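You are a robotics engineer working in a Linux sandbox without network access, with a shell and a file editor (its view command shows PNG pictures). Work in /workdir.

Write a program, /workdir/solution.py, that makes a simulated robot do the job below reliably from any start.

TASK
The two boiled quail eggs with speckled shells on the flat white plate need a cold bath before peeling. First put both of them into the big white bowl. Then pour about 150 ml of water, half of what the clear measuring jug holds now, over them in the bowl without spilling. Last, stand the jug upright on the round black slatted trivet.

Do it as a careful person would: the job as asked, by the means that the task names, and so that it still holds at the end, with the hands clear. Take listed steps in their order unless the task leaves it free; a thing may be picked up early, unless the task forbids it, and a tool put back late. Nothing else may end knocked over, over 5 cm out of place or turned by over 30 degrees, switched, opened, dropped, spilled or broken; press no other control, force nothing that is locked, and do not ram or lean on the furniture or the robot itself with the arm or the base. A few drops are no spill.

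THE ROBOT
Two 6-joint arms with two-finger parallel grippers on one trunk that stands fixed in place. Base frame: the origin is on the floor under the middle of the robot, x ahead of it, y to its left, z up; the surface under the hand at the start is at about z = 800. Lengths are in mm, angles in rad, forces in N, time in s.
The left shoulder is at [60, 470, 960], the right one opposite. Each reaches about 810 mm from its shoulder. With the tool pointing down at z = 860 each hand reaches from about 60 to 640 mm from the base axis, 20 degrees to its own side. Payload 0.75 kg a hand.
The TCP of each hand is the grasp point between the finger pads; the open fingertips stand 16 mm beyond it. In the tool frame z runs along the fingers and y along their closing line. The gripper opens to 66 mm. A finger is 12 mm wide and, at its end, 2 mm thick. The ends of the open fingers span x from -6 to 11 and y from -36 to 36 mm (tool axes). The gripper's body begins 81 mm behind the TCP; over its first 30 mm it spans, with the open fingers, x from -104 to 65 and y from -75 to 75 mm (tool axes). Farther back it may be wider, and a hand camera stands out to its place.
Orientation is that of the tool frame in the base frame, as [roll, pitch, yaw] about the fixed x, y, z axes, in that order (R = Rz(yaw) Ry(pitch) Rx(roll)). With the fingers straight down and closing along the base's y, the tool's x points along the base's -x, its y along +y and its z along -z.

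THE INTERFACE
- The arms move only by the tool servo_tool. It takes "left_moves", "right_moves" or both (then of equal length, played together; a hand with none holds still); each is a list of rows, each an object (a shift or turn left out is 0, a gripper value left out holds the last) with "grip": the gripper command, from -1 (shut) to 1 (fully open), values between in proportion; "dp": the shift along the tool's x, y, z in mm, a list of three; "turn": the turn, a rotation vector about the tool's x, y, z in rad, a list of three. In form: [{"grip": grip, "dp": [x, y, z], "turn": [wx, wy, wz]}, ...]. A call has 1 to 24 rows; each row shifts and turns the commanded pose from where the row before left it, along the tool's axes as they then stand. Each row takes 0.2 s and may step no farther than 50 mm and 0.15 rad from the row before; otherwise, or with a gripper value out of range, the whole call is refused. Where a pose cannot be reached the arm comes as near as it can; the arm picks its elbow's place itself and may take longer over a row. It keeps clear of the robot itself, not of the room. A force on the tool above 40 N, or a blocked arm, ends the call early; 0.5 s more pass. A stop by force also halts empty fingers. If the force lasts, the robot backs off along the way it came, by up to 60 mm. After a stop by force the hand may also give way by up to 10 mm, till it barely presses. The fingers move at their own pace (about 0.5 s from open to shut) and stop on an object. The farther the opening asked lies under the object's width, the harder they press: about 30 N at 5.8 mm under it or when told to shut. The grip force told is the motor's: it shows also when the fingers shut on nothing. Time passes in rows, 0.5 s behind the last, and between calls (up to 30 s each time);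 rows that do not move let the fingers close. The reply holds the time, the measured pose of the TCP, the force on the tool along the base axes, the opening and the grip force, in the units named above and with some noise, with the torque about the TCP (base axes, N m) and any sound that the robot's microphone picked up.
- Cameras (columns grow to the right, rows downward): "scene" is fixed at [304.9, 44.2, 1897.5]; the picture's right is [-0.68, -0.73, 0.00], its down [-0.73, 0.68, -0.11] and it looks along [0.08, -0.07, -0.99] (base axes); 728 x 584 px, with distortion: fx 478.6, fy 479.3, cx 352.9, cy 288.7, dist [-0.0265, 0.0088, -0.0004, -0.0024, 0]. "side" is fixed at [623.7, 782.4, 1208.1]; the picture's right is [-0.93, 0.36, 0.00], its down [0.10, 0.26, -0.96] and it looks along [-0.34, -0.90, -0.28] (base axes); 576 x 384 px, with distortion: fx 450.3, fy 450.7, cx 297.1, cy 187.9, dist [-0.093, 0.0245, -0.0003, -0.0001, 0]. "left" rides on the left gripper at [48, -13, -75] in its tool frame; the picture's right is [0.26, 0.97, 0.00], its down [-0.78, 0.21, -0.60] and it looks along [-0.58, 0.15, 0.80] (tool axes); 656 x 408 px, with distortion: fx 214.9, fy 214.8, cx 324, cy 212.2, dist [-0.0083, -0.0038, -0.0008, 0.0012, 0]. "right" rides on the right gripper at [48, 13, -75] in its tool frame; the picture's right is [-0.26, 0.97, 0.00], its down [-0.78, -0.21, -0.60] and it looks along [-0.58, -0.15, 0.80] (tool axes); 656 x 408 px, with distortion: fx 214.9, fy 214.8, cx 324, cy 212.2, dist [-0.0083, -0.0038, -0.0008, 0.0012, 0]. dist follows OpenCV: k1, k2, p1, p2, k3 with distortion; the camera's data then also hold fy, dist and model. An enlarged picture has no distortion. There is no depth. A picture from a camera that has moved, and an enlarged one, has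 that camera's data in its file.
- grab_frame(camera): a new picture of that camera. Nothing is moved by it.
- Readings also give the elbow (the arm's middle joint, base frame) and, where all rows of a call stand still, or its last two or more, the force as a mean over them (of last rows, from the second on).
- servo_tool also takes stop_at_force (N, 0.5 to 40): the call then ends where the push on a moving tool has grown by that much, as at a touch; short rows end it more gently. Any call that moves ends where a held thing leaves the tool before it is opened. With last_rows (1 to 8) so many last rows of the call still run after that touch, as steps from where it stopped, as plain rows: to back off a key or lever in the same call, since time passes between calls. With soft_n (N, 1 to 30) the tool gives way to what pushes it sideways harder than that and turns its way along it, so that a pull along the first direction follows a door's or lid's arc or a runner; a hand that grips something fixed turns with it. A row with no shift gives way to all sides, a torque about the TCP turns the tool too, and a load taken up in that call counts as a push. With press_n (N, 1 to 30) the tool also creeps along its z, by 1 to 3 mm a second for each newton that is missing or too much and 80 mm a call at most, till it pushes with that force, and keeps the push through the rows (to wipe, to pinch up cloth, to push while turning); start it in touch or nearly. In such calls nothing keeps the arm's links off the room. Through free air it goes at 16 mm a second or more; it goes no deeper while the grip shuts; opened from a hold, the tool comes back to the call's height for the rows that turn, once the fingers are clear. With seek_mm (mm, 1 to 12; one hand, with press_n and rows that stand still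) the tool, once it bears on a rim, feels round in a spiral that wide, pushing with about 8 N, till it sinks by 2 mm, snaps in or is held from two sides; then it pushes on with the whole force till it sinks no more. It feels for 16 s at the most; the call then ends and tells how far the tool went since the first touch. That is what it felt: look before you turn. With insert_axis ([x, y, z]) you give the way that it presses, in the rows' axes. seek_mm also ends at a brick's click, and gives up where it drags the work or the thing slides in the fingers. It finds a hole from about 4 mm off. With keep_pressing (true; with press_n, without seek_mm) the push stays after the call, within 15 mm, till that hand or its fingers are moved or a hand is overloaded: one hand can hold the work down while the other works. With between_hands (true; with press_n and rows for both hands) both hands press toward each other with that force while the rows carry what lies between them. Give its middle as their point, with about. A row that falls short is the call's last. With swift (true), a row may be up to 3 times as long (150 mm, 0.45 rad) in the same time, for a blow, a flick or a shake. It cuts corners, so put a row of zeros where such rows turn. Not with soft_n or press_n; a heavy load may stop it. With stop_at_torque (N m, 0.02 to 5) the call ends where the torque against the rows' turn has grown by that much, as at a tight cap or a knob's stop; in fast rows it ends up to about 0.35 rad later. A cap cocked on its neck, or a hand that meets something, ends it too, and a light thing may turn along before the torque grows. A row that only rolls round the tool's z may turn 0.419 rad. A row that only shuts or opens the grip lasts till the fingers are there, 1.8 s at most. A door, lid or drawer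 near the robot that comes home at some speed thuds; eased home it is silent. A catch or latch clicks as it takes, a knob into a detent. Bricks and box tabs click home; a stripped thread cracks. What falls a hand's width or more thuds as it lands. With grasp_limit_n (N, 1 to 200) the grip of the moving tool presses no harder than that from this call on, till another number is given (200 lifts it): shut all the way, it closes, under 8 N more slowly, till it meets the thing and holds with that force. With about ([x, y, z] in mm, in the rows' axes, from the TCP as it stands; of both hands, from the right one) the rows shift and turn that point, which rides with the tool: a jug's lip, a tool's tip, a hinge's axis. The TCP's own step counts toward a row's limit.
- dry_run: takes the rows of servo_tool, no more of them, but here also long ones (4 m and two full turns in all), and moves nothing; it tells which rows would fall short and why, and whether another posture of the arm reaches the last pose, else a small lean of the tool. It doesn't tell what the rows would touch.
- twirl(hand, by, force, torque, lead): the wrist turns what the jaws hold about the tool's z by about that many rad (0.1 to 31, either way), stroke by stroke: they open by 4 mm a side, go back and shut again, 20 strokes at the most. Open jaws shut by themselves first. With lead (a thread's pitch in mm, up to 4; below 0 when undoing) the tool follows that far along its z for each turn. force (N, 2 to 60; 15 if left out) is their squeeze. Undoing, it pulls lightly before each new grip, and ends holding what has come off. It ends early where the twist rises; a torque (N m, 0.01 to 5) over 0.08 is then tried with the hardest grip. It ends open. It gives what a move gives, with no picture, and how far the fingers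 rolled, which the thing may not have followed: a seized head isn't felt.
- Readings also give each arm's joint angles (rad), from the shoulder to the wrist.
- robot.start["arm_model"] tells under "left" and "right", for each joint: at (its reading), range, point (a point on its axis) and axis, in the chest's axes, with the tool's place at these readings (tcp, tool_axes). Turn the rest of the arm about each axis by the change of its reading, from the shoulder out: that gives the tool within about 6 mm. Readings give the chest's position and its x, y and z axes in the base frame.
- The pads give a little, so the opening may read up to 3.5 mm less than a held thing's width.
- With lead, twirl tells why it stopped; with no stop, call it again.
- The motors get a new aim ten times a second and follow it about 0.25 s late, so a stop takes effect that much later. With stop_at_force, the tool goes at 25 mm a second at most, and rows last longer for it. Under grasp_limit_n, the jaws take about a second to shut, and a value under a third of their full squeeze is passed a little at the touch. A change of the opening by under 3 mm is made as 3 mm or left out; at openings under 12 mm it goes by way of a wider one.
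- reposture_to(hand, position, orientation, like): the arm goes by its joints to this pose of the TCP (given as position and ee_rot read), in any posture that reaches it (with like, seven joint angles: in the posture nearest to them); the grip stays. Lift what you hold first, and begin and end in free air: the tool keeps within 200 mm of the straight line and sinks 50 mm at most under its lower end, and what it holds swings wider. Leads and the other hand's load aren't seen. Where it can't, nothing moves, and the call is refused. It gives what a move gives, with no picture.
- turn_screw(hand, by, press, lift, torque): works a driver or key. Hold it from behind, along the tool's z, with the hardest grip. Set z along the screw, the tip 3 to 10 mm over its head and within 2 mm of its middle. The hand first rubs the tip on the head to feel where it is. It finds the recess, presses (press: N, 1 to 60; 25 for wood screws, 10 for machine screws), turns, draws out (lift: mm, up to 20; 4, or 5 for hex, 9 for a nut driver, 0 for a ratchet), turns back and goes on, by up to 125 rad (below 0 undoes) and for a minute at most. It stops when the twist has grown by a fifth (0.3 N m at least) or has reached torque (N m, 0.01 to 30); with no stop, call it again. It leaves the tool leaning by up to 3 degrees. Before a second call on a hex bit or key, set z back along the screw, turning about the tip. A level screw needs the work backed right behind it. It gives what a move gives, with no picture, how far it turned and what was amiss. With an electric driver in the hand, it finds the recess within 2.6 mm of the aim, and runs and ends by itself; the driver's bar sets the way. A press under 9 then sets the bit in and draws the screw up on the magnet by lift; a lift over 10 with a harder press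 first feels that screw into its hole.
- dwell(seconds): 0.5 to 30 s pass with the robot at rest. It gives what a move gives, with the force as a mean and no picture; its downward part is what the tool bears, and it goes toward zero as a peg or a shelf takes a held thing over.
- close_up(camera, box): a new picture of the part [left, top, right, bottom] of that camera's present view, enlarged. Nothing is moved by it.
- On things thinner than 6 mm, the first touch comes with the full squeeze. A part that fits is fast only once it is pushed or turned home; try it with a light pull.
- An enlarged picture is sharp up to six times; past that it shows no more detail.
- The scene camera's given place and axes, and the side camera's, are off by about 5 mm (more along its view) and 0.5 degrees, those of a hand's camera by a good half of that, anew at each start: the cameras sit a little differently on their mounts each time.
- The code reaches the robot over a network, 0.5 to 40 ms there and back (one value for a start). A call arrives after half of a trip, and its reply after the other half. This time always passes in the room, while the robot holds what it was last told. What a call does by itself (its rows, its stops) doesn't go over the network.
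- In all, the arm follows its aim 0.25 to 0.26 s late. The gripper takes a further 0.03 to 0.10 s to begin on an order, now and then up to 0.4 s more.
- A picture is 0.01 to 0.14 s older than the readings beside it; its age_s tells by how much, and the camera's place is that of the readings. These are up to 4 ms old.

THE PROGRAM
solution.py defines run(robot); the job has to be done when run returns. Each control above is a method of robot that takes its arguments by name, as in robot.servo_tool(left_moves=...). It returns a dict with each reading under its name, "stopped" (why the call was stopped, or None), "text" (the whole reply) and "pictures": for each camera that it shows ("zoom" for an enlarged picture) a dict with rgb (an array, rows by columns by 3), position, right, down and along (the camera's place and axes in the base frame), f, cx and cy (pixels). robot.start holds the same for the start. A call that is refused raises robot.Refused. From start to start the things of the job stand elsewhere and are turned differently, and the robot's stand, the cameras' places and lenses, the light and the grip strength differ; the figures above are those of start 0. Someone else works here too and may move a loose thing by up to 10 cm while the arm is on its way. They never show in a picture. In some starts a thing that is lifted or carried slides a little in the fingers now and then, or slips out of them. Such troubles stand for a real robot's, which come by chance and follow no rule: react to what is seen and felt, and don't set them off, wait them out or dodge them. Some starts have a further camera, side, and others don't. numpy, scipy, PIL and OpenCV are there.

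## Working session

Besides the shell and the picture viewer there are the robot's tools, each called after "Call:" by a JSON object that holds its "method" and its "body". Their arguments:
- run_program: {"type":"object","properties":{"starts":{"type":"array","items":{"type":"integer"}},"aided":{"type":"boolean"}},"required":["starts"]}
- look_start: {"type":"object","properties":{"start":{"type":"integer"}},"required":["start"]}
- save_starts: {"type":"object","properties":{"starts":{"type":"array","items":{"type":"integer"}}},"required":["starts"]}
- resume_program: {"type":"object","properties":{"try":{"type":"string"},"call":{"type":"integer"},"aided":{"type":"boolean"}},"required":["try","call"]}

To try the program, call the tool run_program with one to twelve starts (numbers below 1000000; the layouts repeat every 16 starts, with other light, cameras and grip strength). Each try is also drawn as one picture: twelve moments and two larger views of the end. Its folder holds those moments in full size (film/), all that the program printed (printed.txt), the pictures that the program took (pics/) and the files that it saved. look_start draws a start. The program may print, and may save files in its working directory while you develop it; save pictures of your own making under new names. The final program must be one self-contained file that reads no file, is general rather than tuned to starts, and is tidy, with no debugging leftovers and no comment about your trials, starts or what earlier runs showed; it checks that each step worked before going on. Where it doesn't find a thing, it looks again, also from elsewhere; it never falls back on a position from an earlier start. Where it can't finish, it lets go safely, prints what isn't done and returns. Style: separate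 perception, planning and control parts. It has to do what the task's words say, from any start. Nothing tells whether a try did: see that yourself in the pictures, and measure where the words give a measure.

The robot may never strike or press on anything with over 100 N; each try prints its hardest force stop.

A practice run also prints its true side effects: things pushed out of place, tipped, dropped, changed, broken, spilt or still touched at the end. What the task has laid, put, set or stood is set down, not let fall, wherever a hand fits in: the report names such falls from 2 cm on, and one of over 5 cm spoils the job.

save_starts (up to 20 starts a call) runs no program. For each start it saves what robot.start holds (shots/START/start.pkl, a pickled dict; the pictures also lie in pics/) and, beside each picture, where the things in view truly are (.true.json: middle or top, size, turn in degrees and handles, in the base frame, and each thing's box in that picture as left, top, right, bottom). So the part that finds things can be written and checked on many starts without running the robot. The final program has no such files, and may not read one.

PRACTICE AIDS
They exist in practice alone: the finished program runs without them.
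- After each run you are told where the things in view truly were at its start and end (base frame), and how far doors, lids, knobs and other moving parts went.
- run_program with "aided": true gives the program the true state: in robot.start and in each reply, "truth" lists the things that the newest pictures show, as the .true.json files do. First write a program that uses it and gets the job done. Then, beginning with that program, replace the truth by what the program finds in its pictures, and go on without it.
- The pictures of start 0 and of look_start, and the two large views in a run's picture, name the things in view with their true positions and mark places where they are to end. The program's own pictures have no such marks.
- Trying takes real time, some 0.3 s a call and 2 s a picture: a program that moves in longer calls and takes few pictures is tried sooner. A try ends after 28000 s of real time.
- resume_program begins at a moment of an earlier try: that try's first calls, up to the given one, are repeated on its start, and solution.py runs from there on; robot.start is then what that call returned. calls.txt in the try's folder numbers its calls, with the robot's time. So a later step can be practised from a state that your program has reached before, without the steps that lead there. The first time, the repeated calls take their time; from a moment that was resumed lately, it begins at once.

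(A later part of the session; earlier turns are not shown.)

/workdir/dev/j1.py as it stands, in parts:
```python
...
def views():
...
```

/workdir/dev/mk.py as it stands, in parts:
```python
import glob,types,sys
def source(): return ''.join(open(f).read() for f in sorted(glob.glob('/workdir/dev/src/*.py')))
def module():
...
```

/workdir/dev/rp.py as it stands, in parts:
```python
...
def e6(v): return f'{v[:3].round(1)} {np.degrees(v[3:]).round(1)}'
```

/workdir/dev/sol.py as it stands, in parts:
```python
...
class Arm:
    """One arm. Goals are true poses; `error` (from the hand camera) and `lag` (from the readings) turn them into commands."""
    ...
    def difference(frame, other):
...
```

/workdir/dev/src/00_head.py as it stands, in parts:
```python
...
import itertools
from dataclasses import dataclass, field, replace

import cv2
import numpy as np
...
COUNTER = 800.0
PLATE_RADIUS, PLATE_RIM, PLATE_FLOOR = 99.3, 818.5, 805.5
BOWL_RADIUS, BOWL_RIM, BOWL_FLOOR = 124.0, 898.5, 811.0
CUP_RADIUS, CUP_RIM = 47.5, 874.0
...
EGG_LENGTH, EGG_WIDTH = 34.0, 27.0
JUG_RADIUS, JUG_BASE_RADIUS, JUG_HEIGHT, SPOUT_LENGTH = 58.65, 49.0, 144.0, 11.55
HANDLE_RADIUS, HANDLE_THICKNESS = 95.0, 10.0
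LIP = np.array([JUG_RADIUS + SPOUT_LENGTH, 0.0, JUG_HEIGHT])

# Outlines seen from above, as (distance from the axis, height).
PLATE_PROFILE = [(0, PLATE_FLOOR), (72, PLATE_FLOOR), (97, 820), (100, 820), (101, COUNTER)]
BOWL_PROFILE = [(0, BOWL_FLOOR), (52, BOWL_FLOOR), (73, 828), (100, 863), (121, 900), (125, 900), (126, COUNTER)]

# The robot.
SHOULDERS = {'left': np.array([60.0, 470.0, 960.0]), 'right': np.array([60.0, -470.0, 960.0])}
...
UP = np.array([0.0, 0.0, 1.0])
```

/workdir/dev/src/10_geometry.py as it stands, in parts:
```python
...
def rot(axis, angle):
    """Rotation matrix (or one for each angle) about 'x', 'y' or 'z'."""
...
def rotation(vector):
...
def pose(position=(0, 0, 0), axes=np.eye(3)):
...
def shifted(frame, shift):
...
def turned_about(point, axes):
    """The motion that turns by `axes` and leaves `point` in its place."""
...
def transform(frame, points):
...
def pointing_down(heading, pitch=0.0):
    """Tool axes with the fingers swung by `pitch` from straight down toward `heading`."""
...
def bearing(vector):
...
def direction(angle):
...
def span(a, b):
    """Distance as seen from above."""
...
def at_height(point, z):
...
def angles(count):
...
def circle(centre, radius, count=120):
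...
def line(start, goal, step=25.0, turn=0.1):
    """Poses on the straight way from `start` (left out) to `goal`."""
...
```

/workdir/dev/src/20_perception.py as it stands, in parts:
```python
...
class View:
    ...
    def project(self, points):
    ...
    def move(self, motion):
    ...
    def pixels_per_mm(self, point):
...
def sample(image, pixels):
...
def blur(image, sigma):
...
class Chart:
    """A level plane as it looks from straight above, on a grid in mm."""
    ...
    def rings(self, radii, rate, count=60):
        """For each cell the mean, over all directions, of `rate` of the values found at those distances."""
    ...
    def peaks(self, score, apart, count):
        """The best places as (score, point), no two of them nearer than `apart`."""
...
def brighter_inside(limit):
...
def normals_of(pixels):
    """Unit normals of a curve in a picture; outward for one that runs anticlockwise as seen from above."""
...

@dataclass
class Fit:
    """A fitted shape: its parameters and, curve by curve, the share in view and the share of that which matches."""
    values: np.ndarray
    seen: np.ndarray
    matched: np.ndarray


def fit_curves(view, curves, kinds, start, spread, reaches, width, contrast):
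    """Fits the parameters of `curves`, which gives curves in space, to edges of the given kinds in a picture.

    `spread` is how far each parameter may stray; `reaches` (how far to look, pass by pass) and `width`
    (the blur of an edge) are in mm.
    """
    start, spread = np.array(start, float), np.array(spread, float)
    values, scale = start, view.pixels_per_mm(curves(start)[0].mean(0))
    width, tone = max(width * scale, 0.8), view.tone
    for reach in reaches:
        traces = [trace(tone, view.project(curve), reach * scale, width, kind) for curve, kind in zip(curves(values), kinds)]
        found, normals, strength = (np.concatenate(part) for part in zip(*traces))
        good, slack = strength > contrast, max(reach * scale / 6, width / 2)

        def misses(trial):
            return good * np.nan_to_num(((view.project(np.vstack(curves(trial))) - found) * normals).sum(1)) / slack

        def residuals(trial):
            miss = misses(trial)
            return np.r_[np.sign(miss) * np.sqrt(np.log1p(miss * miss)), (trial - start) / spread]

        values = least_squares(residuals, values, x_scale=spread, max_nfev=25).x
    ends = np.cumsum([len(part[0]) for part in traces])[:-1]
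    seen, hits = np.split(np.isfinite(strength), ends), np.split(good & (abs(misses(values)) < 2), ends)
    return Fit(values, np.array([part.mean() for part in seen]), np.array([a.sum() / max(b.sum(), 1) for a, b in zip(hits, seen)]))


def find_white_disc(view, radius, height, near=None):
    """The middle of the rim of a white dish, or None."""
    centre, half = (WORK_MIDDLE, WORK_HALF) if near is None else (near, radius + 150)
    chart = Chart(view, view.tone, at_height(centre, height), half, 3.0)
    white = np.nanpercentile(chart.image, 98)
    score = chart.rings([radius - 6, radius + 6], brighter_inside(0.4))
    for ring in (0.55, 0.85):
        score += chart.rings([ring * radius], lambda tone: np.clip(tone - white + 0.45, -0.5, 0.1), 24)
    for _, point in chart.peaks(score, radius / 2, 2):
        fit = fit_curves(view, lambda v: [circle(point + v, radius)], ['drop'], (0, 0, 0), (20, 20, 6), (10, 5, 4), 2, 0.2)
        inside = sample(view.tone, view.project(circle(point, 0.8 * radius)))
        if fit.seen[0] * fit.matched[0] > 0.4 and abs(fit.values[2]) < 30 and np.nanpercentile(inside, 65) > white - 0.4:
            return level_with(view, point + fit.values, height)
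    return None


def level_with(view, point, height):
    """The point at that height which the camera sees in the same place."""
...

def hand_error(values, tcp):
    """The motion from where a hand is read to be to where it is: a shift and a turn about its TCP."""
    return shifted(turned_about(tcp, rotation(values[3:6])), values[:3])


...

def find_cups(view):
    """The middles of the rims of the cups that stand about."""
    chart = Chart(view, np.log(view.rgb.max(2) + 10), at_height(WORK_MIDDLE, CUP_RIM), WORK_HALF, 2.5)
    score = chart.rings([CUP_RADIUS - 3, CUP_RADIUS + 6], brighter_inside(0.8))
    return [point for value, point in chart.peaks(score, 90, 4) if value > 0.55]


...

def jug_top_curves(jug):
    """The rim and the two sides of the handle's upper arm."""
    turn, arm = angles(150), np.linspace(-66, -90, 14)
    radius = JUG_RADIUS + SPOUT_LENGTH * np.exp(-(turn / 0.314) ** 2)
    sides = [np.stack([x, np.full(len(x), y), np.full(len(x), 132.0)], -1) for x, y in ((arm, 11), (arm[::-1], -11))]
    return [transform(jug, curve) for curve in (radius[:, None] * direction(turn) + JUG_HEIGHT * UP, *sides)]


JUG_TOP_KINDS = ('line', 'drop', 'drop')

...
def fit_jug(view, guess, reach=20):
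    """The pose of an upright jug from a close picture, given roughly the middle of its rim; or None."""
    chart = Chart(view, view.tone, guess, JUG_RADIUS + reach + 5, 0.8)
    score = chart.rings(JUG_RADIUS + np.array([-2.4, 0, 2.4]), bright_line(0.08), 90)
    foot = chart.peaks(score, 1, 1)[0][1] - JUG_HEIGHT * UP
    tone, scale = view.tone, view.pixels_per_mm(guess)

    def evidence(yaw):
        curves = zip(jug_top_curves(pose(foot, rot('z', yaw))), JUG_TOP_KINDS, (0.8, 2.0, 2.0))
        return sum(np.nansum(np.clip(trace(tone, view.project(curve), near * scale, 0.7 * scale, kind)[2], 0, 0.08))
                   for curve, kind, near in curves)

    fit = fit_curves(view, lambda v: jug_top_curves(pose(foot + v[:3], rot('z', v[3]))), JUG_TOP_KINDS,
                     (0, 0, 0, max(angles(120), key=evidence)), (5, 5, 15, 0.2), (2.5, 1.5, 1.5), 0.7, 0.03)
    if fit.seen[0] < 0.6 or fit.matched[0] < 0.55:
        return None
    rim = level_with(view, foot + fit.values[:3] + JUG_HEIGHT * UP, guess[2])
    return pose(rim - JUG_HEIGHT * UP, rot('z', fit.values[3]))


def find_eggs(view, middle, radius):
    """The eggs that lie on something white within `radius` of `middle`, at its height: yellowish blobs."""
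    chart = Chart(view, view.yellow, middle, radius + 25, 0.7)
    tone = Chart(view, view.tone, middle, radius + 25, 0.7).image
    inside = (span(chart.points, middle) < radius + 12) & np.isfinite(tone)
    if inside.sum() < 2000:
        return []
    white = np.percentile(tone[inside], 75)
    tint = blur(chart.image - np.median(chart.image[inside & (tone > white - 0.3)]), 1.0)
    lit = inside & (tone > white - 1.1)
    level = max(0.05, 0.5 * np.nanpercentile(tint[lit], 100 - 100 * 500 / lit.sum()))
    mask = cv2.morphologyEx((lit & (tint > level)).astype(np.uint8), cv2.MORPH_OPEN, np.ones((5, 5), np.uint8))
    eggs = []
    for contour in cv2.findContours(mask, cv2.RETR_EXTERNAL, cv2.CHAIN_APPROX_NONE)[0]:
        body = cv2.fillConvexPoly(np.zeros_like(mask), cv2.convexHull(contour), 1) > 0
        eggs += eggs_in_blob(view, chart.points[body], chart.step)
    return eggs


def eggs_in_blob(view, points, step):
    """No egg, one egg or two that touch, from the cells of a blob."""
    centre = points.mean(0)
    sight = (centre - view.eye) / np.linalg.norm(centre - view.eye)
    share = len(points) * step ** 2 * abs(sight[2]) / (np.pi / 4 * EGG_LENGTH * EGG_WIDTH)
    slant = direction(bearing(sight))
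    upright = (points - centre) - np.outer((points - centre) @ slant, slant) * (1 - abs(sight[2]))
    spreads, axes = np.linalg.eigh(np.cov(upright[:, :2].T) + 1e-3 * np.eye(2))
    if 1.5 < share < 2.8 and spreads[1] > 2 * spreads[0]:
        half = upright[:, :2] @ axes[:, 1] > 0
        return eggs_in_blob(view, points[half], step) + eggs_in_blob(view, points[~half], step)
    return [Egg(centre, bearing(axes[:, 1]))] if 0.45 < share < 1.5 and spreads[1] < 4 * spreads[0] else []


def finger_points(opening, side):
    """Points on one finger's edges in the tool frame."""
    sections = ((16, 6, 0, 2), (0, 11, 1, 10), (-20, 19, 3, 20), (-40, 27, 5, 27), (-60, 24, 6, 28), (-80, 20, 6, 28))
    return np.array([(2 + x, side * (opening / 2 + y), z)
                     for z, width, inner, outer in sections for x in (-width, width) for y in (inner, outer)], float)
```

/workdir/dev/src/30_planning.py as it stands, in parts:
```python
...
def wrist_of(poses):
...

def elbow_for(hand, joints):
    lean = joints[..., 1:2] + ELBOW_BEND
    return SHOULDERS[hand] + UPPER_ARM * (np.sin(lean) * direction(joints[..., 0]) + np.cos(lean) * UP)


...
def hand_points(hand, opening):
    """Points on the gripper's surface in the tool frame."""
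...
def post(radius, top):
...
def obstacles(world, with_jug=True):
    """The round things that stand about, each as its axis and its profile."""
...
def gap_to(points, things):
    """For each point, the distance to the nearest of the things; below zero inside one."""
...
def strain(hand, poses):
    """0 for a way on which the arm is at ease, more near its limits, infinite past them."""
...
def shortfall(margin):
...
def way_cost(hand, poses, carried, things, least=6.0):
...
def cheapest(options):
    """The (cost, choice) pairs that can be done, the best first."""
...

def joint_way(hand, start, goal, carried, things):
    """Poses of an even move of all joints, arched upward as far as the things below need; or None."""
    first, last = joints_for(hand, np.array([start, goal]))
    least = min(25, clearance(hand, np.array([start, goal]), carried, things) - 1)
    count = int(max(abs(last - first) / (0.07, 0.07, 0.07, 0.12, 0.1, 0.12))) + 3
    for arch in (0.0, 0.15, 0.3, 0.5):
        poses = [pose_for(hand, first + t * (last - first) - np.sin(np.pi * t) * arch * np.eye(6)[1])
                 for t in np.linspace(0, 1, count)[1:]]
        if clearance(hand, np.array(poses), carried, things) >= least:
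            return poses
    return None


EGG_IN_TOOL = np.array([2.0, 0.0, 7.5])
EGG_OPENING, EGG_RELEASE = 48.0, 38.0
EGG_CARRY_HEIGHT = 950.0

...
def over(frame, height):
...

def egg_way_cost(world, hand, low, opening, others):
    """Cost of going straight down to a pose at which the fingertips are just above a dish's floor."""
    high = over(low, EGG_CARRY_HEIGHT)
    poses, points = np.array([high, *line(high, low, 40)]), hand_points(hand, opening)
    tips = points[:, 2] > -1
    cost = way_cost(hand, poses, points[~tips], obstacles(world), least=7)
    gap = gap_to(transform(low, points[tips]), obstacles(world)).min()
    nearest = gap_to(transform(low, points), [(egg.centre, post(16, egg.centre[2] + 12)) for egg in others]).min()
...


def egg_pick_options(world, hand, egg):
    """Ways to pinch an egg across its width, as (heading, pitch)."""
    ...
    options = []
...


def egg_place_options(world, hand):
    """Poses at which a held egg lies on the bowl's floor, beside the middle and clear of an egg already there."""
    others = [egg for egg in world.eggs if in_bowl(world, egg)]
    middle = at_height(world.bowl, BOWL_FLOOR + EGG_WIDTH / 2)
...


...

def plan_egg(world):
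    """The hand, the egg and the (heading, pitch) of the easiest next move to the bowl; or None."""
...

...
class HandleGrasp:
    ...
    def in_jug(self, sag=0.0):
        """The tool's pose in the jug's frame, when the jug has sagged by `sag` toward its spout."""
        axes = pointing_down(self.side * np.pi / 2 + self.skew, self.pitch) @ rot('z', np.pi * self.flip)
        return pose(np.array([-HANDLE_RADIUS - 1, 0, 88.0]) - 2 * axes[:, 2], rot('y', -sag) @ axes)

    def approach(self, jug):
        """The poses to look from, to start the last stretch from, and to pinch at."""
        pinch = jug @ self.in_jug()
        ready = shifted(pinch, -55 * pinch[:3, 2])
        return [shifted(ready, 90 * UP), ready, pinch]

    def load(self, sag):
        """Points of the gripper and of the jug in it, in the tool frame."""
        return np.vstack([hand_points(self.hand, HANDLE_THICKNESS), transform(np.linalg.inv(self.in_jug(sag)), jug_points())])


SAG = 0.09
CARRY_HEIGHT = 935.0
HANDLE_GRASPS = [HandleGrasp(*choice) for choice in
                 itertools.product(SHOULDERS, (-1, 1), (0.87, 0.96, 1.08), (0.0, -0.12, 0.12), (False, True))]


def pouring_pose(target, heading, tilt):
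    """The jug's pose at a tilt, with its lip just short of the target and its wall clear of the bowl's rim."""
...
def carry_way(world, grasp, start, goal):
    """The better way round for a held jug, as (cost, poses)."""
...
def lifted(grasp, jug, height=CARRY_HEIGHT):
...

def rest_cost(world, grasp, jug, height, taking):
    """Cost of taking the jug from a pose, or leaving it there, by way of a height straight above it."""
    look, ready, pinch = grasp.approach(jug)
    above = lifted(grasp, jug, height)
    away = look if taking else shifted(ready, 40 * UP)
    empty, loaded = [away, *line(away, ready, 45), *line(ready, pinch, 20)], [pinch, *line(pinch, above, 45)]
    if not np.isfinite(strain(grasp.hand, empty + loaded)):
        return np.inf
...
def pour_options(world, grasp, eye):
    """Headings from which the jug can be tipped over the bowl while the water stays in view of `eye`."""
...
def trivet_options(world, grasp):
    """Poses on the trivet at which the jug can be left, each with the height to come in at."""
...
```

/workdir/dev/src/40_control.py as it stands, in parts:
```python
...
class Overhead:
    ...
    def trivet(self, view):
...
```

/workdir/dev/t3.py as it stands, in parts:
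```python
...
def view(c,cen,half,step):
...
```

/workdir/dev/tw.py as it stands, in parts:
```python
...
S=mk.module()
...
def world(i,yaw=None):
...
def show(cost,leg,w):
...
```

View /workdir/dev/m.png

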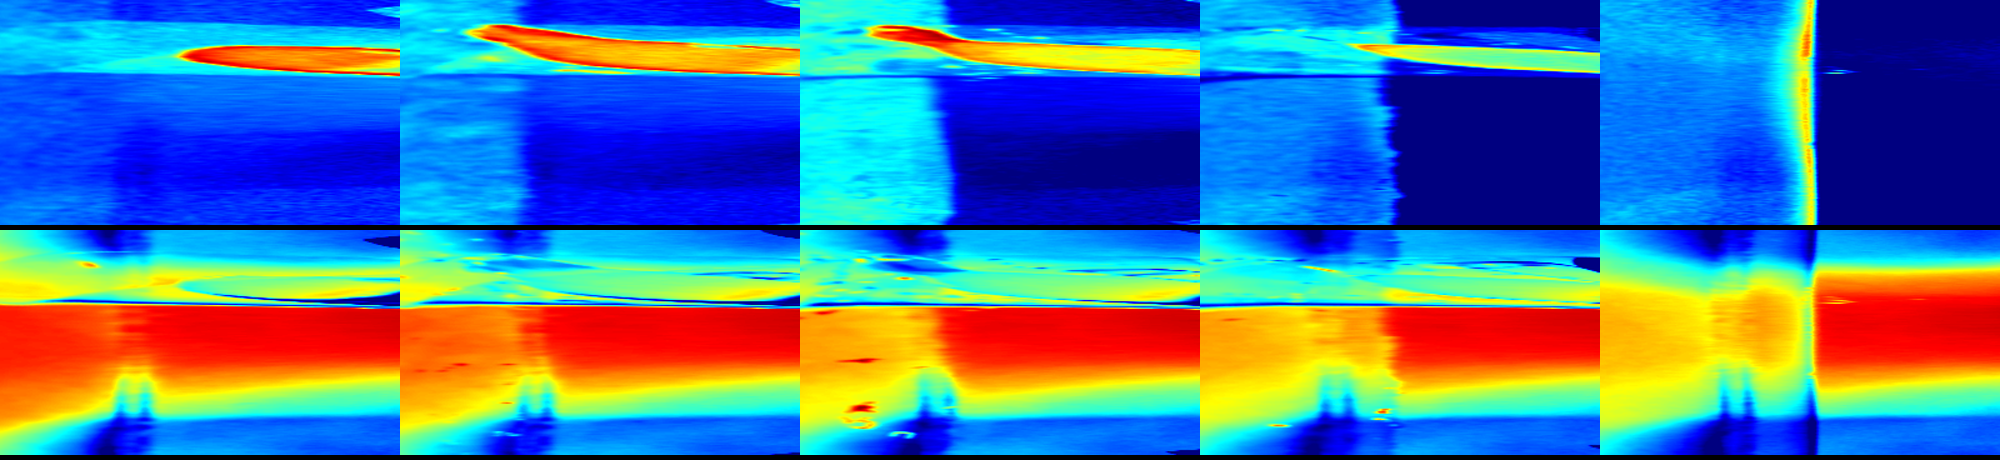

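```bash
cd /workdir/dev; cp -r src src_old1; python - <<'EOF'
import re
def sub(path, old, new):
    s=open(path).read(); assert s.count(old)==1,(path,old[:40],s.count(old)); open(path,'w').write(s.replace(old,new))
def between(path, a, b, new):
    s=open(path).read(); i=s.index(a); j=s.index(b,i) if b else len(s); open(path,'w').write(s[:i]+new+s[j:])
H='src/00_head.py'
sub(H,'from dataclasses import dataclass, field, replace\n','from dataclasses import dataclass, field\nfrom functools import cache\n')
sub(H,'124.0, 898.5, 811.0','124.0, 898.5, 807.5')
sub(H,'HANDLE_RADIUS, HANDLE_THICKNESS = 95.0, 10.0\n','HANDLE_RADIUS, HANDLE_THICKNESS, HANDLE_WIDTH, HANDLE_END, HANDLE_TOP = 94.6, 9.0, 27.0, 30.0, 134.0\nPINCH_HEIGHT = 88.0\n')
between(H,'PLATE_PROFILE','# The robot','''PLATE_PROFILE = [(0, PLATE_FLOOR), (62, PLATE_FLOOR), (76, 812), (97, 820), (100, 820), (101, COUNTER)]
BOWL_PROFILE = [(0, BOWL_FLOOR), (52, BOWL_FLOOR), (73, 825), (100, 857), (121, 900), (125, 900), (126, COUNTER)]

# Water: the jug's inside, and what the bowl holds with two eggs in it, as (radius of the water's edge, volume).
JUG_FLOOR, JUG_FLOOR_RADIUS, JUG_TAPER, USUAL_LEVEL = 5.0, 47.4, 0.065, 44.5
BOWL_CONTENT = [(54, 0), (55, 20), (59.5, 65), (69, 140), (73, 190), (85, 380)]
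PORTION = 150.0

''')
G='src/10_geometry.py'
between(G,'@dataclass\nclass World',None,'''@dataclass
class World:
    """Where the things stand: the middle of each one's rim or top, and the jug's pose."""
    bowl: np.ndarray = None
    plate: np.ndarray = None
    trivet: np.ndarray = None
    jug: np.ndarray = None
    cups: list = field(default_factory=list)
    eggs: list = field(default_factory=list)

    def in_bowl(self, egg):
        return span(egg.centre, self.bowl) < BOWL_RADIUS - 45

    def dish_near(self, point):
        """The middle and the radius of the rim of the nearer dish, or None."""
        dishes = [dish for dish in ((self.plate, PLATE_RADIUS), (self.bowl, BOWL_RADIUS)) if dish[0] is not None]
        return min(dishes, key=lambda dish: span(dish[0], point), default=None)


def water_radius(level):
    return JUG_FLOOR_RADIUS + JUG_TAPER * (level - JUG_FLOOR)


def jug_content(level):
    return np.pi * water_radius((JUG_FLOOR + level) / 2) ** 2 * (level - JUG_FLOOR) / 1000


def level_for(content):
    levels = np.linspace(JUG_FLOOR, JUG_HEIGHT)
    return np.interp(content, jug_content(levels), levels)


''')
P='src/20_perception.py'
between(P,'@dataclass\nclass Fit','def fit_curves','''@dataclass
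class Fit:
    """A fitted shape: its parameters and, curve by curve, how many points it has, has in view and has on an edge."""
    values: np.ndarray
    points: np.ndarray
    seen: np.ndarray
    hits: np.ndarray

    def in_view(self):
        return self.seen.sum() / self.points.sum()

    def matched(self, curves=slice(None)):
        return self.hits[curves].sum() / max(self.seen[curves].sum(), 1)


''')
between(P,"    ends = np.cumsum(","def find_white_disc",'''    points = np.array([len(part[0]) for part in traces])
    seen, hits = np.add.reduceat([np.isfinite(strength), good & (abs(misses(values)) < 2)], np.cumsum(points) - points, 1, int)
    return Fit(values, points, seen, hits)


''')
sub(P,"if fit.seen[0] * fit.matched[0] > 0.4 and","if fit.in_view() * fit.matched() > 0.4 and")
sub(P,"if fit.seen[0] < 0.6 or fit.matched[0] < 0.55:","if fit.in_view() < 0.6 or fit.matched(0) < 0.55:")
between(P,"def hand_error","def find_cups","")
between(P,"def jug_top_curves","JUG_TOP_KINDS",'''def jug_top_curves(jug):
    """The rim and the two sides of the handle's upper arm."""
    turn, arm = angles(150), np.linspace(-66, -88, 14)
    radius = JUG_RADIUS + SPOUT_LENGTH * np.exp(-(turn / 0.314) ** 2)
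    sides = [np.outer(arm[::side], (1, 0, 0)) + (0, side * HANDLE_WIDTH / 2, HANDLE_TOP) for side in (1, -1)]
    return [transform(jug, curve) for curve in (radius[:, None] * direction(turn) + JUG_HEIGHT * UP, *sides)]


''')
between(P,"def finger_points","def finger_points",'''def water_in_bowl(view, bowl):
    """How much water a close picture shows in the bowl, by its bluish disc; None if the bowl is not in that place."""
    fit = fit_curves(view, lambda v: [circle(bowl + v, BOWL_RADIUS)], ['drop'], (0, 0, 0), (8, 8, 15), (8, 5, 3, 3), 1.2, 0.2)
    middle = bowl + fit.values
    if fit.matched() < 0.3 or span(level_with(view, middle, BOWL_RIM), bowl) > 6:
        return None
    radii = np.arange(46, 96, 0.25)
    depth = BOWL_RIM - np.interp(radii, *np.transpose(BOWL_PROFILE))
    pixels = view.project(middle + radii[:, None] * direction(angles(180))[:, None] - depth[:, None] * UP)
    tone, cyan = sample(view.tone, pixels), sample(blur(view.cyan, 1.0), pixels)
    cyan = cyan[tone[:, radii > 60].min(1) > np.nanpercentile(tone, 90) - 0.9]
    if len(cyan) < 40:
        return None
    drop = np.clip(cyan[:, :-10] - cyan[:, 10:], -0.05, 0.12)
    score = np.median(drop, axis=0)
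    peak = score.argmax()
    if score[peak] < 0.012:
        return 0.0
    near = slice(max(peak - 12, 0), peak + 13)
    weight = np.maximum(score[near] - score[peak] / 2, 0)
    return float(np.interp(np.average(radii[5:-5][near], weights=weight), *np.transpose(BOWL_CONTENT)))


HAND_SPREAD = np.array([15, 15, 12, 0.06, 0.06, 0.04])


def hand_error(values, tcp):
    """The motion from where a hand is thought to be to where it is: a shift and a turn about its TCP."""
    return shifted(turned_about(tcp, rotation(values[3:6])), values[:3])


def likely_shifts(view, curves, kinds, reach, count=4):
    """The shifts of the camera, up to `reach`, that best lay the curves on edges of the picture."""
    scale, tone, step = view.pixels_per_mm(curves[0].mean(0)), view.tone, reach / 9
    down, right = np.gradient(blur(tone, 0.7 * step * scale) * scale * step / 0.06)
    ridge = np.nan_to_num(np.clip((blur(tone, 0.7 * scale) - blur(tone, 2 * scale)) / 0.04, 0, 1))
    ridge = blur(cv2.dilate(ridge, np.ones((3, 3))), scale)
    shifts = step * np.array(list(itertools.product(range(-9, 10), range(-9, 10), range(-6, 7))))
    score = -0.004 * (shifts / step ** 2 * shifts).sum(1)
    for curve, kind in zip(curves, kinds):
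        pixels, normals = view.project(curve[::2] - shifts[:, None]), normals_of(view.project(curve))[::2]
        drop = -sample(right, pixels) * normals[:, 0] - sample(down, pixels) * normals[:, 1]
        score += np.nansum(sample(ridge, pixels) if kind == 'line' else np.clip(drop, -0.3, 1), axis=1)
    best = []
    for _ in range(count):
        best.append(shifts[score.argmax()])
        score[np.linalg.norm(shifts - best[-1], axis=1) < 3 * step] = -np.inf
    return best


def sight_dish(view, tcp, centre, radius):
    """The hand's error from its own picture of a white dish whose rim is known; or None."""
    rim = circle(centre, radius, 180)
    fits = [fit_curves(view, lambda v: [transform(np.linalg.inv(hand_error(v, tcp)), rim)], ['drop'],
                       (*shift, 0, 0, 0), HAND_SPREAD, (14, 8, 4, 3), 1.0, 0.25)
            for shift in likely_shifts(view, [rim], ['drop'], 45, 3)]
    fits = [fit for fit in fits if np.linalg.norm(fit.values[:3]) < 38 and np.linalg.norm(fit.values[3:]) < 0.14]
    fit = max(fits, key=lambda fit: fit.hits.sum(), default=None)
    return hand_error(fit.values, tcp) if fit and fit.in_view() > 0.3 and fit.matched() > 0.65 else None


def cone_outline(eye, low, high, count):
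    """The left side, the right side and the near foot of an upright cone, given by (radius, height) at its ends."""
    radius, height = np.linspace(low, high, count).T[..., None]
    at_eye = low[0] + (high[0] - low[0]) * (eye[2] - low[1]) / (high[1] - low[1])
    half = np.arccos(np.clip(at_eye / np.hypot(*eye[:2]), -1, 1))
    left, right = (radius * direction(bearing(eye) + side * half) + height * UP for side in (-1, 1))
    return left[::-1], right, low[0] * direction(bearing(eye) + np.linspace(-half, half, 2 * count)) + low[1] * UP


def jug_curves(jug, eye, level):
    """The edges that an upright jug shows to an eye nearby: those of its top, of the handle's bar and of the water."""
    eye = transform(np.linalg.inv(jug), eye)[0]
    bar, section = np.array([-HANDLE_RADIUS, 0, 0]), np.array([HANDLE_THICKNESS / 2, HANDLE_WIDTH / 2, 1])
    sides = [bar + section * side for side in cone_outline((eye - bar) / section, (1, HANDLE_END + 8), (1, 110), 24)[:2]]
    arc = np.linspace(-1, 1, 7)[:, None]
    end = bar + 4 * np.sin(arc) * direction(bearing(eye - bar) + np.pi / 2) + (HANDLE_END + 4 - 4 * np.cos(arc)) * UP
    handle = [curve - np.outer(curve[:, 2] - PINCH_HEIGHT, (0.05, 0, 0)) for curve in (*sides, end)]
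    wall = cone_outline(eye, (JUG_FLOOR_RADIUS, JUG_FLOOR), (water_radius(level), level), 14)
    shores = [water_radius(level) * direction(bearing(eye) + turn) + level * UP
              for turn in (np.linspace(1.2, -1.2, 28), np.pi + np.linspace(-1.4, 1.4, 24))]
    return jug_top_curves(jug) + [transform(jug, curve) for curve in (*handle, *wall, *shores)]


JUG_KINDS, HANDLE_CURVES = JUG_TOP_KINDS + 8 * ('drop',), slice(1, 6)


def sight_jug(view, tcp, jug, level, afresh):
    """The hand's error and the water's level from the hand's picture of the jug; or None.

    Unless it is asked to search afresh, it takes the error to be small.
    """
    def curves(values):
        return jug_curves(np.linalg.inv(hand_error(values, tcp)) @ jug, view.eye, values[6])

    shifts = likely_shifts(view, jug_curves(jug, view.eye, level), JUG_KINDS, 27) if afresh else [np.zeros(3)]
    spread = np.r_[HAND_SPREAD / (2 if afresh else 10), 3]
    fit = max((fit_curves(view, curves, JUG_KINDS, (*shift, 0, 0, 0, level), spread, (6, 4, 3, 2, 2), 0.8, 0.04)
               for shift in shifts), key=lambda fit: fit.hits.sum())
    if fit.in_view() < 0.25 or fit.matched() < 0.35 or fit.matched(HANDLE_CURVES) < 0.35:
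        return None
    return hand_error(fit.values, tcp), fit.values[6]


''')
EOF
cat > t11.py <<'EOF'
from rp import *
from j1 import views
import time
keep={}
orig=S.fit_curves; fits=[]
def fc(*a,**k): f=orig(*a,**k); fits.append(f); return f
S.fit_curves=fc
def q(): 
    f=max(fits,key=lambda f:f.hits.sum()); fits.clear(); return f'view {f.in_view():.2f} all {f.matched():.2f} handle {f.matched(S.HANDLE_CURVES):.2f}'
rng=np.random.default_rng(0)
for d,i,p,v,rd,m in views():
    jug=m['world']['jug']; t=time.time()
    if m['name']=='ready':
        mo,lv=keep[d,m['flip']]; v.move(mo); r=S.sight_jug(v,(mo@rd)[:3,3],jug,lv,False)
        print(d,i,'  again',None if r is None else (e6(S.Arm.difference(r[0]@mo@rd,rd)),round(r[1],1)),q())
        for sh in (12,25,60):
            r=S.sight_jug(v,(mo@rd)[:3,3],S.shifted(jug,sh*S.direction(rng.uniform(0,6.3))),lv,False); print('        moved',sh,r is not None,q())
    else:
        r=S.sight_jug(v,rd[:3,3],jug,44.5,True)
        print(d,i,m['name'],m['flip'],None if r is None else (e6(S.Arm.difference(r[0]@rd,rd)),round(r[1],1)),q(),round(time.time()-t,1))
        if m['name']==('mid' if m['flip'] else 'high'):
            keep[d,m['flip']]=r
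            for sh in (60,90):
                r=S.sight_jug(v,rd[:3,3],S.shifted(jug,sh*S.direction(rng.uniform(0,6.3))),44.5,True); print('        moved',sh,r is not None,q())
EOF
python t11.py
```

```text
0 70 high False ('[14.3  2.7 -4.9] [-0.5 -1.3  3.9]', np.float64(44.5)) view 0.49 all 0.75 handle 0.85 1.3
        moved 60 False view 0.60 all 0.34 handle 0.32
        moved 90 False view 0.32 all 0.68 handle 0.15
0 75 mid False ('[ 8.4  4.9 13.8] [-0.6  0.8  1.9]', np.float64(52.0)) view 0.63 all 0.47 handle 0.68 1.5
0 79   again ('[15.7  3.3 -7. ] [-0.5 -1.9  4. ]', np.float64(43.9)) view 0.39 all 0.68 handle 0.61
        moved 12 True view 0.42 all 0.61 handle 0.48
        moved 25 False view 0.42 all 0.35 handle 0.47
        moved 60 False view 0.57 all 0.18 handle 0.26
1 67 far False ('[-7.4  6.9 -1.5] [-1.2 -1.4 -0. ]', np.float64(41.8)) view 0.72 all 0.70 handle 0.75 1.4
1 72 high False ('[ 1.7  8.6 -1.3] [-1.6  1.3 -1. ]', np.float64(36.4)) view 0.72 all 0.57 handle 0.75 1.3
        moved 60 True view 0.79 all 0.40 handle 0.37
        moved 90 False view 0.44 all 0.34 handle 0.20
1 77 mid False ('[-4.8  5.9 -1.6] [-1.  -1.4  0.8]', np.float64(45.1)) view 0.67 all 0.60 handle 0.61 1.4
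1 81   again ('[-1.7  8.8 -1.8] [-1.5 -0.7 -0.3]', np.float64(44.3)) view 0.53 all 0.68 handle 0.65
        moved 12 True view 0.53 all 0.59 handle 0.51
        moved 25 False view 0.49 all 0.26 handle 0.30
        moved 60 False view 0.43 all 0.18 handle 0.46
1 88 far True ('[-3.6  3.5 -2.3] [-0.  -1.9 -0.3]', np.float64(44.5)) view 0.33 all 0.67 handle 0.60 1.4
1 93 high True ('[-3.5  7.3 -2.6] [-1.5 -1.7 -0.1]', np.float64(44.5)) view 0.42 all 0.74 handle 0.59 1.5
1 98 mid True ('[-4.6  5.6 -2.1] [-1.4 -1.7  1. ]', np.float64(46.3)) view 0.61 all 0.72 handle 0.63 1.4
        moved 60 False view 0.61 all 0.30 handle 0.12
        moved 90 False view 0.73 all 0.32 handle 0.30
1 102   again ('[-5.6  4.6 -0.9] [-1.4 -1.6  1.4]', np.float64(45.6)) view 0.48 all 0.77 handle 0.87
        moved 12 True view 0.48 all 0.79 handle 0.88
        moved 25 False view 0.52 all 0.31 handle 0.45
        moved 60 False view 0.20 all 0.21 handle 0.18
2 61 high False ('[-19.1  -0.5  -9.3] [1.6 2.4 0.9]', np.float64(42.6)) view 0.78 all 0.67 handle 0.63 1.3
        moved 60 False view 0.74 all 0.22 handle 0.13
        moved 90 False view 0.94 all 0.17 handle 0.20
2 66 mid False ('[-17.7  -1.8  -9.9] [ 1.6  2.2 -0.5]', np.float64(44.8)) view 0.49 all 0.67 handle 0.74 1.4
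2 71   again ('[-17.2  -5.2 -10.7] [2.1 1.1 0.3]', np.float64(43.6)) view 0.43 all 0.73 handle 0.56
        moved 12 True view 0.43 all 0.73 handle 0.57
        moved 25 True view 0.38 all 0.80 handle 0.88
        moved 60 False view 0.29 all 0.28 handle 0.27
3 66 far False ('[ 0.4 14.2 -2.7] [ 0.2 -2.  -1.8]', np.float64(43.9)) view 0.92 all 0.71 handle 0.66 1.3
3 71 high False ('[-0.9 14.1 -2.8] [ 0.  -1.5 -0.6]', np.float64(42.2)) view 0.83 all 0.61 handle 0.61 1.6
        moved 60 False view 0.93 all 0.21 handle 0.23
        moved 90 False view 0.64 all 0.35 handle 0.28
3 76 mid False ('[ 4.2  9.6 -1.2] [ 0.7 -1.5 -3.1]', np.float64(44.6)) view 0.70 all 0.71 handle 0.51 1.3
3 80   again ('[-0.9 14.3 -1.9] [-0.9 -2.1 -1.2]', np.float64(43.6)) view 0.54 all 0.75 handle 0.59
        moved 12 False view 0.52 all 0.49 handle 0.30
        moved 25 False view 0.45 all 0.12 handle 0.20
        moved 60 False view 0.49 all 0.10 handle 0.13
3 89 far True ('[-2.4  9.9  5.6] [ 0.8 -2.5 -0.7]', np.float64(44.5)) view 0.33 all 0.81 handle 0.66 1.4
3 94 high True ('[2.8 9.8 5.6] [ 0.4 -1.7 -0.8]', np.float64(44.5)) view 0.32 all 0.87 handle 0.68 1.5
3 98 mid True ('[4.8 9.3 7.6] [ 0.8 -1.2 -1.3]', np.float64(45.9)) view 0.48 all 0.84 handle 0.71 1.3
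        moved 60 False view 0.45 all 0.55 handle 0.27
        moved 90 False view 0.77 all 0.26 handle 0.36
3 102   again ('[ 3.8 10.9  7.8] [ 0.5 -1.3 -1.3]', np.float64(45.3)) view 0.40 all 0.77 handle 0.64
        moved 12 True view 0.41 all 0.76 handle 0.75
        moved 25 False view 0.41 all 0.29 handle 0.25
        moved 60 False view 0.41 all 0.26 handle 0.38
```

```bash
cd /workdir/dev; cat > ed.py <<'EOF'
def sub(path, old, new):
    s=open(path).read(); assert s.count(old)==1,(path,old[:40],s.count(old)); open(path,'w').write(s.replace(old,new))
def between(path, a, b, new):
    s=open(path).read(); i=s.index(a); j=s.index(b,i) if b else len(s); open(path,'w').write(s[:i]+new+s[j:])
H,G,P,L,C=['/workdir/dev/src/'+f for f in ('00_head.py','10_geometry.py','20_perception.py','30_planning.py','40_control.py')]
EOF
python - <<'EOF'
from ed import *
sub(P,"fit.matched() < 0.35 or fit.matched(HANDLE_CURVES) < 0.35","fit.matched() < 0.5 or fit.matched(HANDLE_CURVES) < 0.4")
between(P,"def find_eggs","def eggs_in_blob",'''def loose_egg_guesses(view, near):
    """Small bright spots on the dark counter around a place."""
    chart = Chart(view, view.tone, at_height(near, COUNTER + EGG_WIDTH / 2), 380, 2.5)
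    score = chart.rings([6, 24], brighter_inside(0.6), 16)
    return [point for value, point in chart.peaks(score, 30, 6) if value > 0.5]


def find_eggs(view, middle, radius):
    """The eggs that lie within `radius` of `middle`, at its height: blobs that are yellower than a dish, or brighter than the counter."""
    chart = Chart(view, view.yellow, middle, radius + 25, 0.7)
    tone = Chart(view, view.tone, middle, radius + 25, 0.7).image
    inside = (span(chart.points, middle) < radius + 12) & np.isfinite(tone)
    if inside.sum() < 2000:
        return []
    ground, brightest = np.percentile(tone[inside], (40, 97))
    if middle[2] > COUNTER + EGG_WIDTH / 2 + 2:
        white = np.percentile(tone[inside], 75)
        tint = blur(chart.image - np.median(chart.image[inside & (tone > white - 0.3)]), 1.0)
        lit = inside & (tone > white - 1.1)
        mask = lit & (tint > max(0.05, 0.5 * np.nanpercentile(tint[lit], 100 - 100 * 500 / lit.sum())))
    else:
        mask = inside & (tone > ground + max(0.25, 0.4 * (brightest - ground)))
    mask = cv2.morphologyEx(mask.astype(np.uint8), cv2.MORPH_OPEN, np.ones((5, 5), np.uint8))
    eggs = []
    for contour in cv2.findContours(mask, cv2.RETR_EXTERNAL, cv2.CHAIN_APPROX_NONE)[0]:
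        body = cv2.fillConvexPoly(np.zeros_like(mask), cv2.convexHull(contour), 1) > 0
        eggs += eggs_in_blob(view, chart.points[body], chart.step)
    return eggs


''')
sub(L,'''def elbow_for(''','''def within_reach(hand, frame):
    """The pose, drawn toward the shoulder if the arm is too short for it."""
    wrist = wrist_of(frame) - SHOULDERS[hand]
    return shifted(frame, wrist * min(0.0, 599 / np.linalg.norm(wrist) - 1))


def elbow_for(''')
sub(L,'''def joint_way(''','''def lookout_poses(hand):
    """Poses from which a hand's camera overlooks its side of the counter."""
    headings = np.array([0.3, 0.75, 1.2]) * (1 if hand == 'right' else -1)
    return [pose(at_height(SHOULDERS[hand] + 380 * direction(heading), 1100), pointing_down(heading, 0.1)) for heading in headings]


def joint_way(''')
sub(L,"EGG_IN_TOOL = np.array([2.0, 0.0, 7.5])\nEGG_OPENING, EGG_RELEASE = 48.0, 38.0\nEGG_CARRY_HEIGHT = 950.0",
      "EGG_IN_TOOL = np.array([2.0, 0.0, 8.5])\nEGG_OPENING, EGG_RELEASE = 44.0, 38.0\nEGG_CARRY_HEIGHT, DISH_LOOK_HEIGHT = 950.0, 1010.0")
between(L,"def egg_way_cost","def egg_pick_options",'''def look_from(hand, low, rim):
    """The pose above `low` from which the hand's camera takes in a dish's rim."""
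    return within_reach(hand, over(low, max(EGG_CARRY_HEIGHT, rim[2] + 115)))


def egg_way_cost(world, hand, low, opening, others):
    """Cost of going straight down to a pose at which the fingertips are just above what an egg lies on."""
    high = over(low, EGG_CARRY_HEIGHT)
    poses, points = np.array([high, *line(high, low, 40)]), hand_points(hand, opening)
    tips = points[:, 2] > -1
    cost = way_cost(hand, poses, points[~tips], obstacles(world), least=7)
    gap = gap_to(transform(low, points[tips]), obstacles(world)).min()
    nearest = gap_to(transform(low, points), [(egg.centre, post(16, egg.centre[2] + 12)) for egg in others]).min()
    return cost + 2 * shortfall((gap + 6) / 10) + 2 * shortfall((nearest + 3) / 14)


''')
sub(L,"EGG_CARRY_HEIGHT, DISH_LOOK_HEIGHT = 950.0, 1010.0","EGG_CARRY_HEIGHT = 950.0")
between(L,"def in_bowl","def plan_egg","")
s=open(L).read().replace("in_bowl(world, egg)","world.in_bowl(egg)"); open(L,'w').write(s)
sub(L,"np.array([-HANDLE_RADIUS - 1, 0, 88.0])","np.array([-HANDLE_RADIUS, 0, PINCH_HEIGHT])")
between(L,"    def approach(self, jug):","    def load(",'''    def approach(self, jug):
        """The poses above the jug, at the start of the last stretch, and at the pinch."""
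        pinch = jug @ self.in_jug()
        ready = shifted(pinch, -62 * pinch[:3, 2])
        return [shifted(ready, (50 if self.flip else 90) * UP), ready, pinch]

    def viewpoint(self, world):
        """Where to look at the jug from; a camera under the fingers needs a little more distance, if there is room."""
        above = self.approach(world.jug)[0]
        away = 55 * UP - 70 * direction(bearing(above[:3, 2]))
        for share in () if self.flip else (1.0, 0.6):
            way = line(above, shifted(above, share * away))
            if way_cost(self.hand, way, hand_points(self.hand, self.OPENING), obstacles(world)) < 1.5:
                return way[-1]
        return above

''')
between(L,"def rest_cost","    if not np.isfinite(strain(grasp.hand, empty",'''def rest_cost(world, grasp, jug, height, taking):
    """Cost of taking the jug from a pose, or leaving it there, by way of a height straight above it."""
    above, ready, pinch = grasp.approach(jug)
    away = above if taking else shifted(ready, 40 * UP)
    empty = [away, *line(away, ready, 45), *line(ready, pinch, 20)]
    loaded = [pinch, *line(pinch, lifted(grasp, jug, height), 45)]
''')
between(L,"@dataclass\nclass Leg",None,'''@dataclass
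class Leg:
    """One spell of holding the jug: how it is held, the heading to pour at (or None) and where it is left."""
    grasp: HandleGrasp
    heading: float
    rest: np.ndarray
    height: float


class JugPlanner:
    """Finds the way to pour and to bring the jug to the trivet.

    Where no one grasp serves for all of it, the jug is turned and stood down in its own place for a new grasp.
    Each search gives (cost, leg).
    """
    NONE, STOP_PRICE = (np.inf, None), 2.2

    def __init__(self, world, eye):
        self.world = world
        self.stops = [pose(world.jug[:3, 3], rot('z', yaw)) for yaw in angles(24)]
        self.pours = cache(lambda grasp: pour_options(world, grasp, eye)[:8])
        self.trivet_rests = cache(lambda grasp: trivet_options(world, grasp))
        self.after_stop = cache(lambda stop, pour: self.take(self.stops[stop], pour, self.to_trivet)[0])

    def plan(self, pour):
        """The next leg for a jug that stands."""
        return self.with_stop_if_need_be(self.take(self.world.jug, pour, self.to_trivet),
                                         lambda bound: self.take(self.world.jug, pour, self.to_stop, bound))

    def plan_on(self, grasp, start, pour):
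        """The rest of the leg for a jug that is held."""
        return self.with_stop_if_need_be(self.to_trivet(grasp, start, pour, np.inf),
                                         lambda bound: self.to_stop(grasp, start, pour, bound))

    def with_stop_if_need_be(self, direct, search):
        return direct if direct[0] < self.STOP_PRICE + 1 else min(direct, search(direct[0]), key=lambda found: found[0])

    def take(self, jug, pour, onward, bound=np.inf):
        best = self.NONE
        for cost, grasp in cheapest((rest_cost(self.world, grasp, jug, CARRY_HEIGHT, True) + grasp.price(), grasp)
                                    for grasp in HANDLE_GRASPS):
            if cost >= bound - 0.3:
                break
            more, leg = onward(grasp, lifted(grasp, jug), pour, bound - cost)
            if cost + more < bound:
                best, bound = (cost + more, leg), cost + more
        return best

    def to_trivet(self, grasp, start, pour, bound):
        return self.route(grasp, start, pour, self.trivet_rests(grasp), bound)

    def to_stop(self, grasp, start, pour, bound):
        best = self.NONE
        costs = cheapest((rest_cost(self.world, grasp, stop, CARRY_HEIGHT, False) + self.STOP_PRICE, index)
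                         for index, stop in enumerate(self.stops))
        for now in (True, False) if pour else (False,):
            if not now or self.pours(grasp):
                rests = cheapest((cost + self.after_stop(index, pour and not now), (self.stops[index], CARRY_HEIGHT))
                                 for cost, index in costs if cost < bound - 0.5)
                best = min(best, self.route(grasp, start, now, rests, bound), key=lambda found: found[0])
                bound = min(bound, best[0])
        return best

    def route(self, grasp, start, pour, rests, bound):
        """The best way under `bound` from the tool pose `start`, by a pour if asked, to one of the rests."""
        best = self.NONE
        if not rests or rests[0][0] >= bound:
            return best
        for cost, heading in self.pours(grasp) if pour else [(0.0, None)]:
            via = start
            if pour and cost + rests[0][0] < bound:
                via = pouring_pose(self.world.bowl, heading, 0.0) @ grasp.in_jug(SAG)
                cost += carry_way(self.world, grasp, start, via)[0]
            for price, (rest, height) in rests[:30]:
                if cost + price >= bound - 0.2:
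                    break
                total = cost + price + carry_way(self.world, grasp, via, lifted(grasp, rest, height))[0]
                if total < bound:
                    best, bound = (total, Leg(grasp, heading, rest, height)), total
        return best


''')
sub(L,"    def load(self, sag):",'''    def price(self):
        return abs(self.pitch - 0.93) * 3 + abs(self.skew) * 6

    def load(self, sag):''')
EOF
cat > t4.py <<'EOF'
from tw import *
import time,sys
for i in map(int,sys.argv[1:]):
    w,eye=world(i); t=time.time(); c,l=S.JugPlanner(w,eye).plan(True)
    print(i,show(c,l,w),round(time.time()-t,1),flush=True)
    if l is not None and l.rest[2,3]<810:
        w.jug=l.rest; t=time.time(); c,l=S.JugPlanner(w,eye).plan(l.heading is None); print('     then',show(c,l,w),round(time.time()-t,1))
EOF
python t4.py 0 1 2 3 4 5 6 7 > a.txt & sleep 2; python t4.py 8 9 10 11 12 13 14 15; wait; cat a.txt
```

```text
8 cost 0.98 right side -1 pitch 0.87 skew 0.0 flip False pour 75 restyaw 60 off 0 h 935.0 1.3
9 cost 4.27 right side 1 pitch 0.96 skew 0.12 flip True pour 15 restyaw 0 off 0 h 873.0 6.0
10 cost 1.39 right side -1 pitch 0.87 skew 0.0 flip False pour 75 restyaw 70 off 0 h 935.0 0.7
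11 cost 1.56 right side 1 pitch 0.87 skew 0.0 flip False pour -30 restyaw 0 off 0 h 935.0 1.8
12 cost 3.87 right side 1 pitch 1.08 skew 0.12 flip False pour 30 restyaw 0 off 0 h 873.0 5.1
13 cost 0.83 left side 1 pitch 0.96 skew 0.0 flip False pour -75 restyaw -90 off 0 h 935.0 0.5
14 cost 0.74 right side -1 pitch 0.96 skew 0.0 flip False pour 90 restyaw 90 off 0 h 935.0 0.8
15 cost 0.67 right side -1 pitch 0.96 skew 0.0 flip False pour 105 restyaw 90 off 0 h 935.0 0.9
0 cost 1.87 right side 1 pitch 0.87 skew 0.0 flip True pour 15 restyaw -10 off 0 h 935.0 0.3
1 cost 3.38 right side 1 pitch 0.96 skew 0.0 flip False pour None restyaw -90 off 352 h 935.0 6.3
     then cost 0.93 left side 1 pitch 0.87 skew 0.0 flip True pour -75 restyaw -70 off 0 h 935.0 0.8
2 cost 2.23 right side -1 pitch 0.87 skew 0.0 flip False pour 75 restyaw 80 off 0 h 935.0 0.3
3 cost 1.35 right side 1 pitch 0.87 skew 0.0 flip False pour -30 restyaw -10 off 0 h 873.0 0.7
4 cost 1.33 right side -1 pitch 0.87 skew 0.0 flip False pour 90 restyaw 60 off 0 h 935.0 0.5
5 cost 7.00 right side -1 pitch 0.87 skew 0.0 flip False pour 135 restyaw 15 off 401 h 935.0 5.0
     then cost 2.04 left side -1 pitch 0.87 skew -0.12 flip False pour None restyaw 30 off 0 h 935.0 0.6
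6 cost 1.26 right side 1 pitch 0.87 skew 0.0 flip False pour 15 restyaw -30 off 0 h 935.0 2.4
7 cost 1.03 right side 1 pitch 0.87 skew 0.0 flip False pour -30 restyaw 20 off 0 h 935.0 0.8
```

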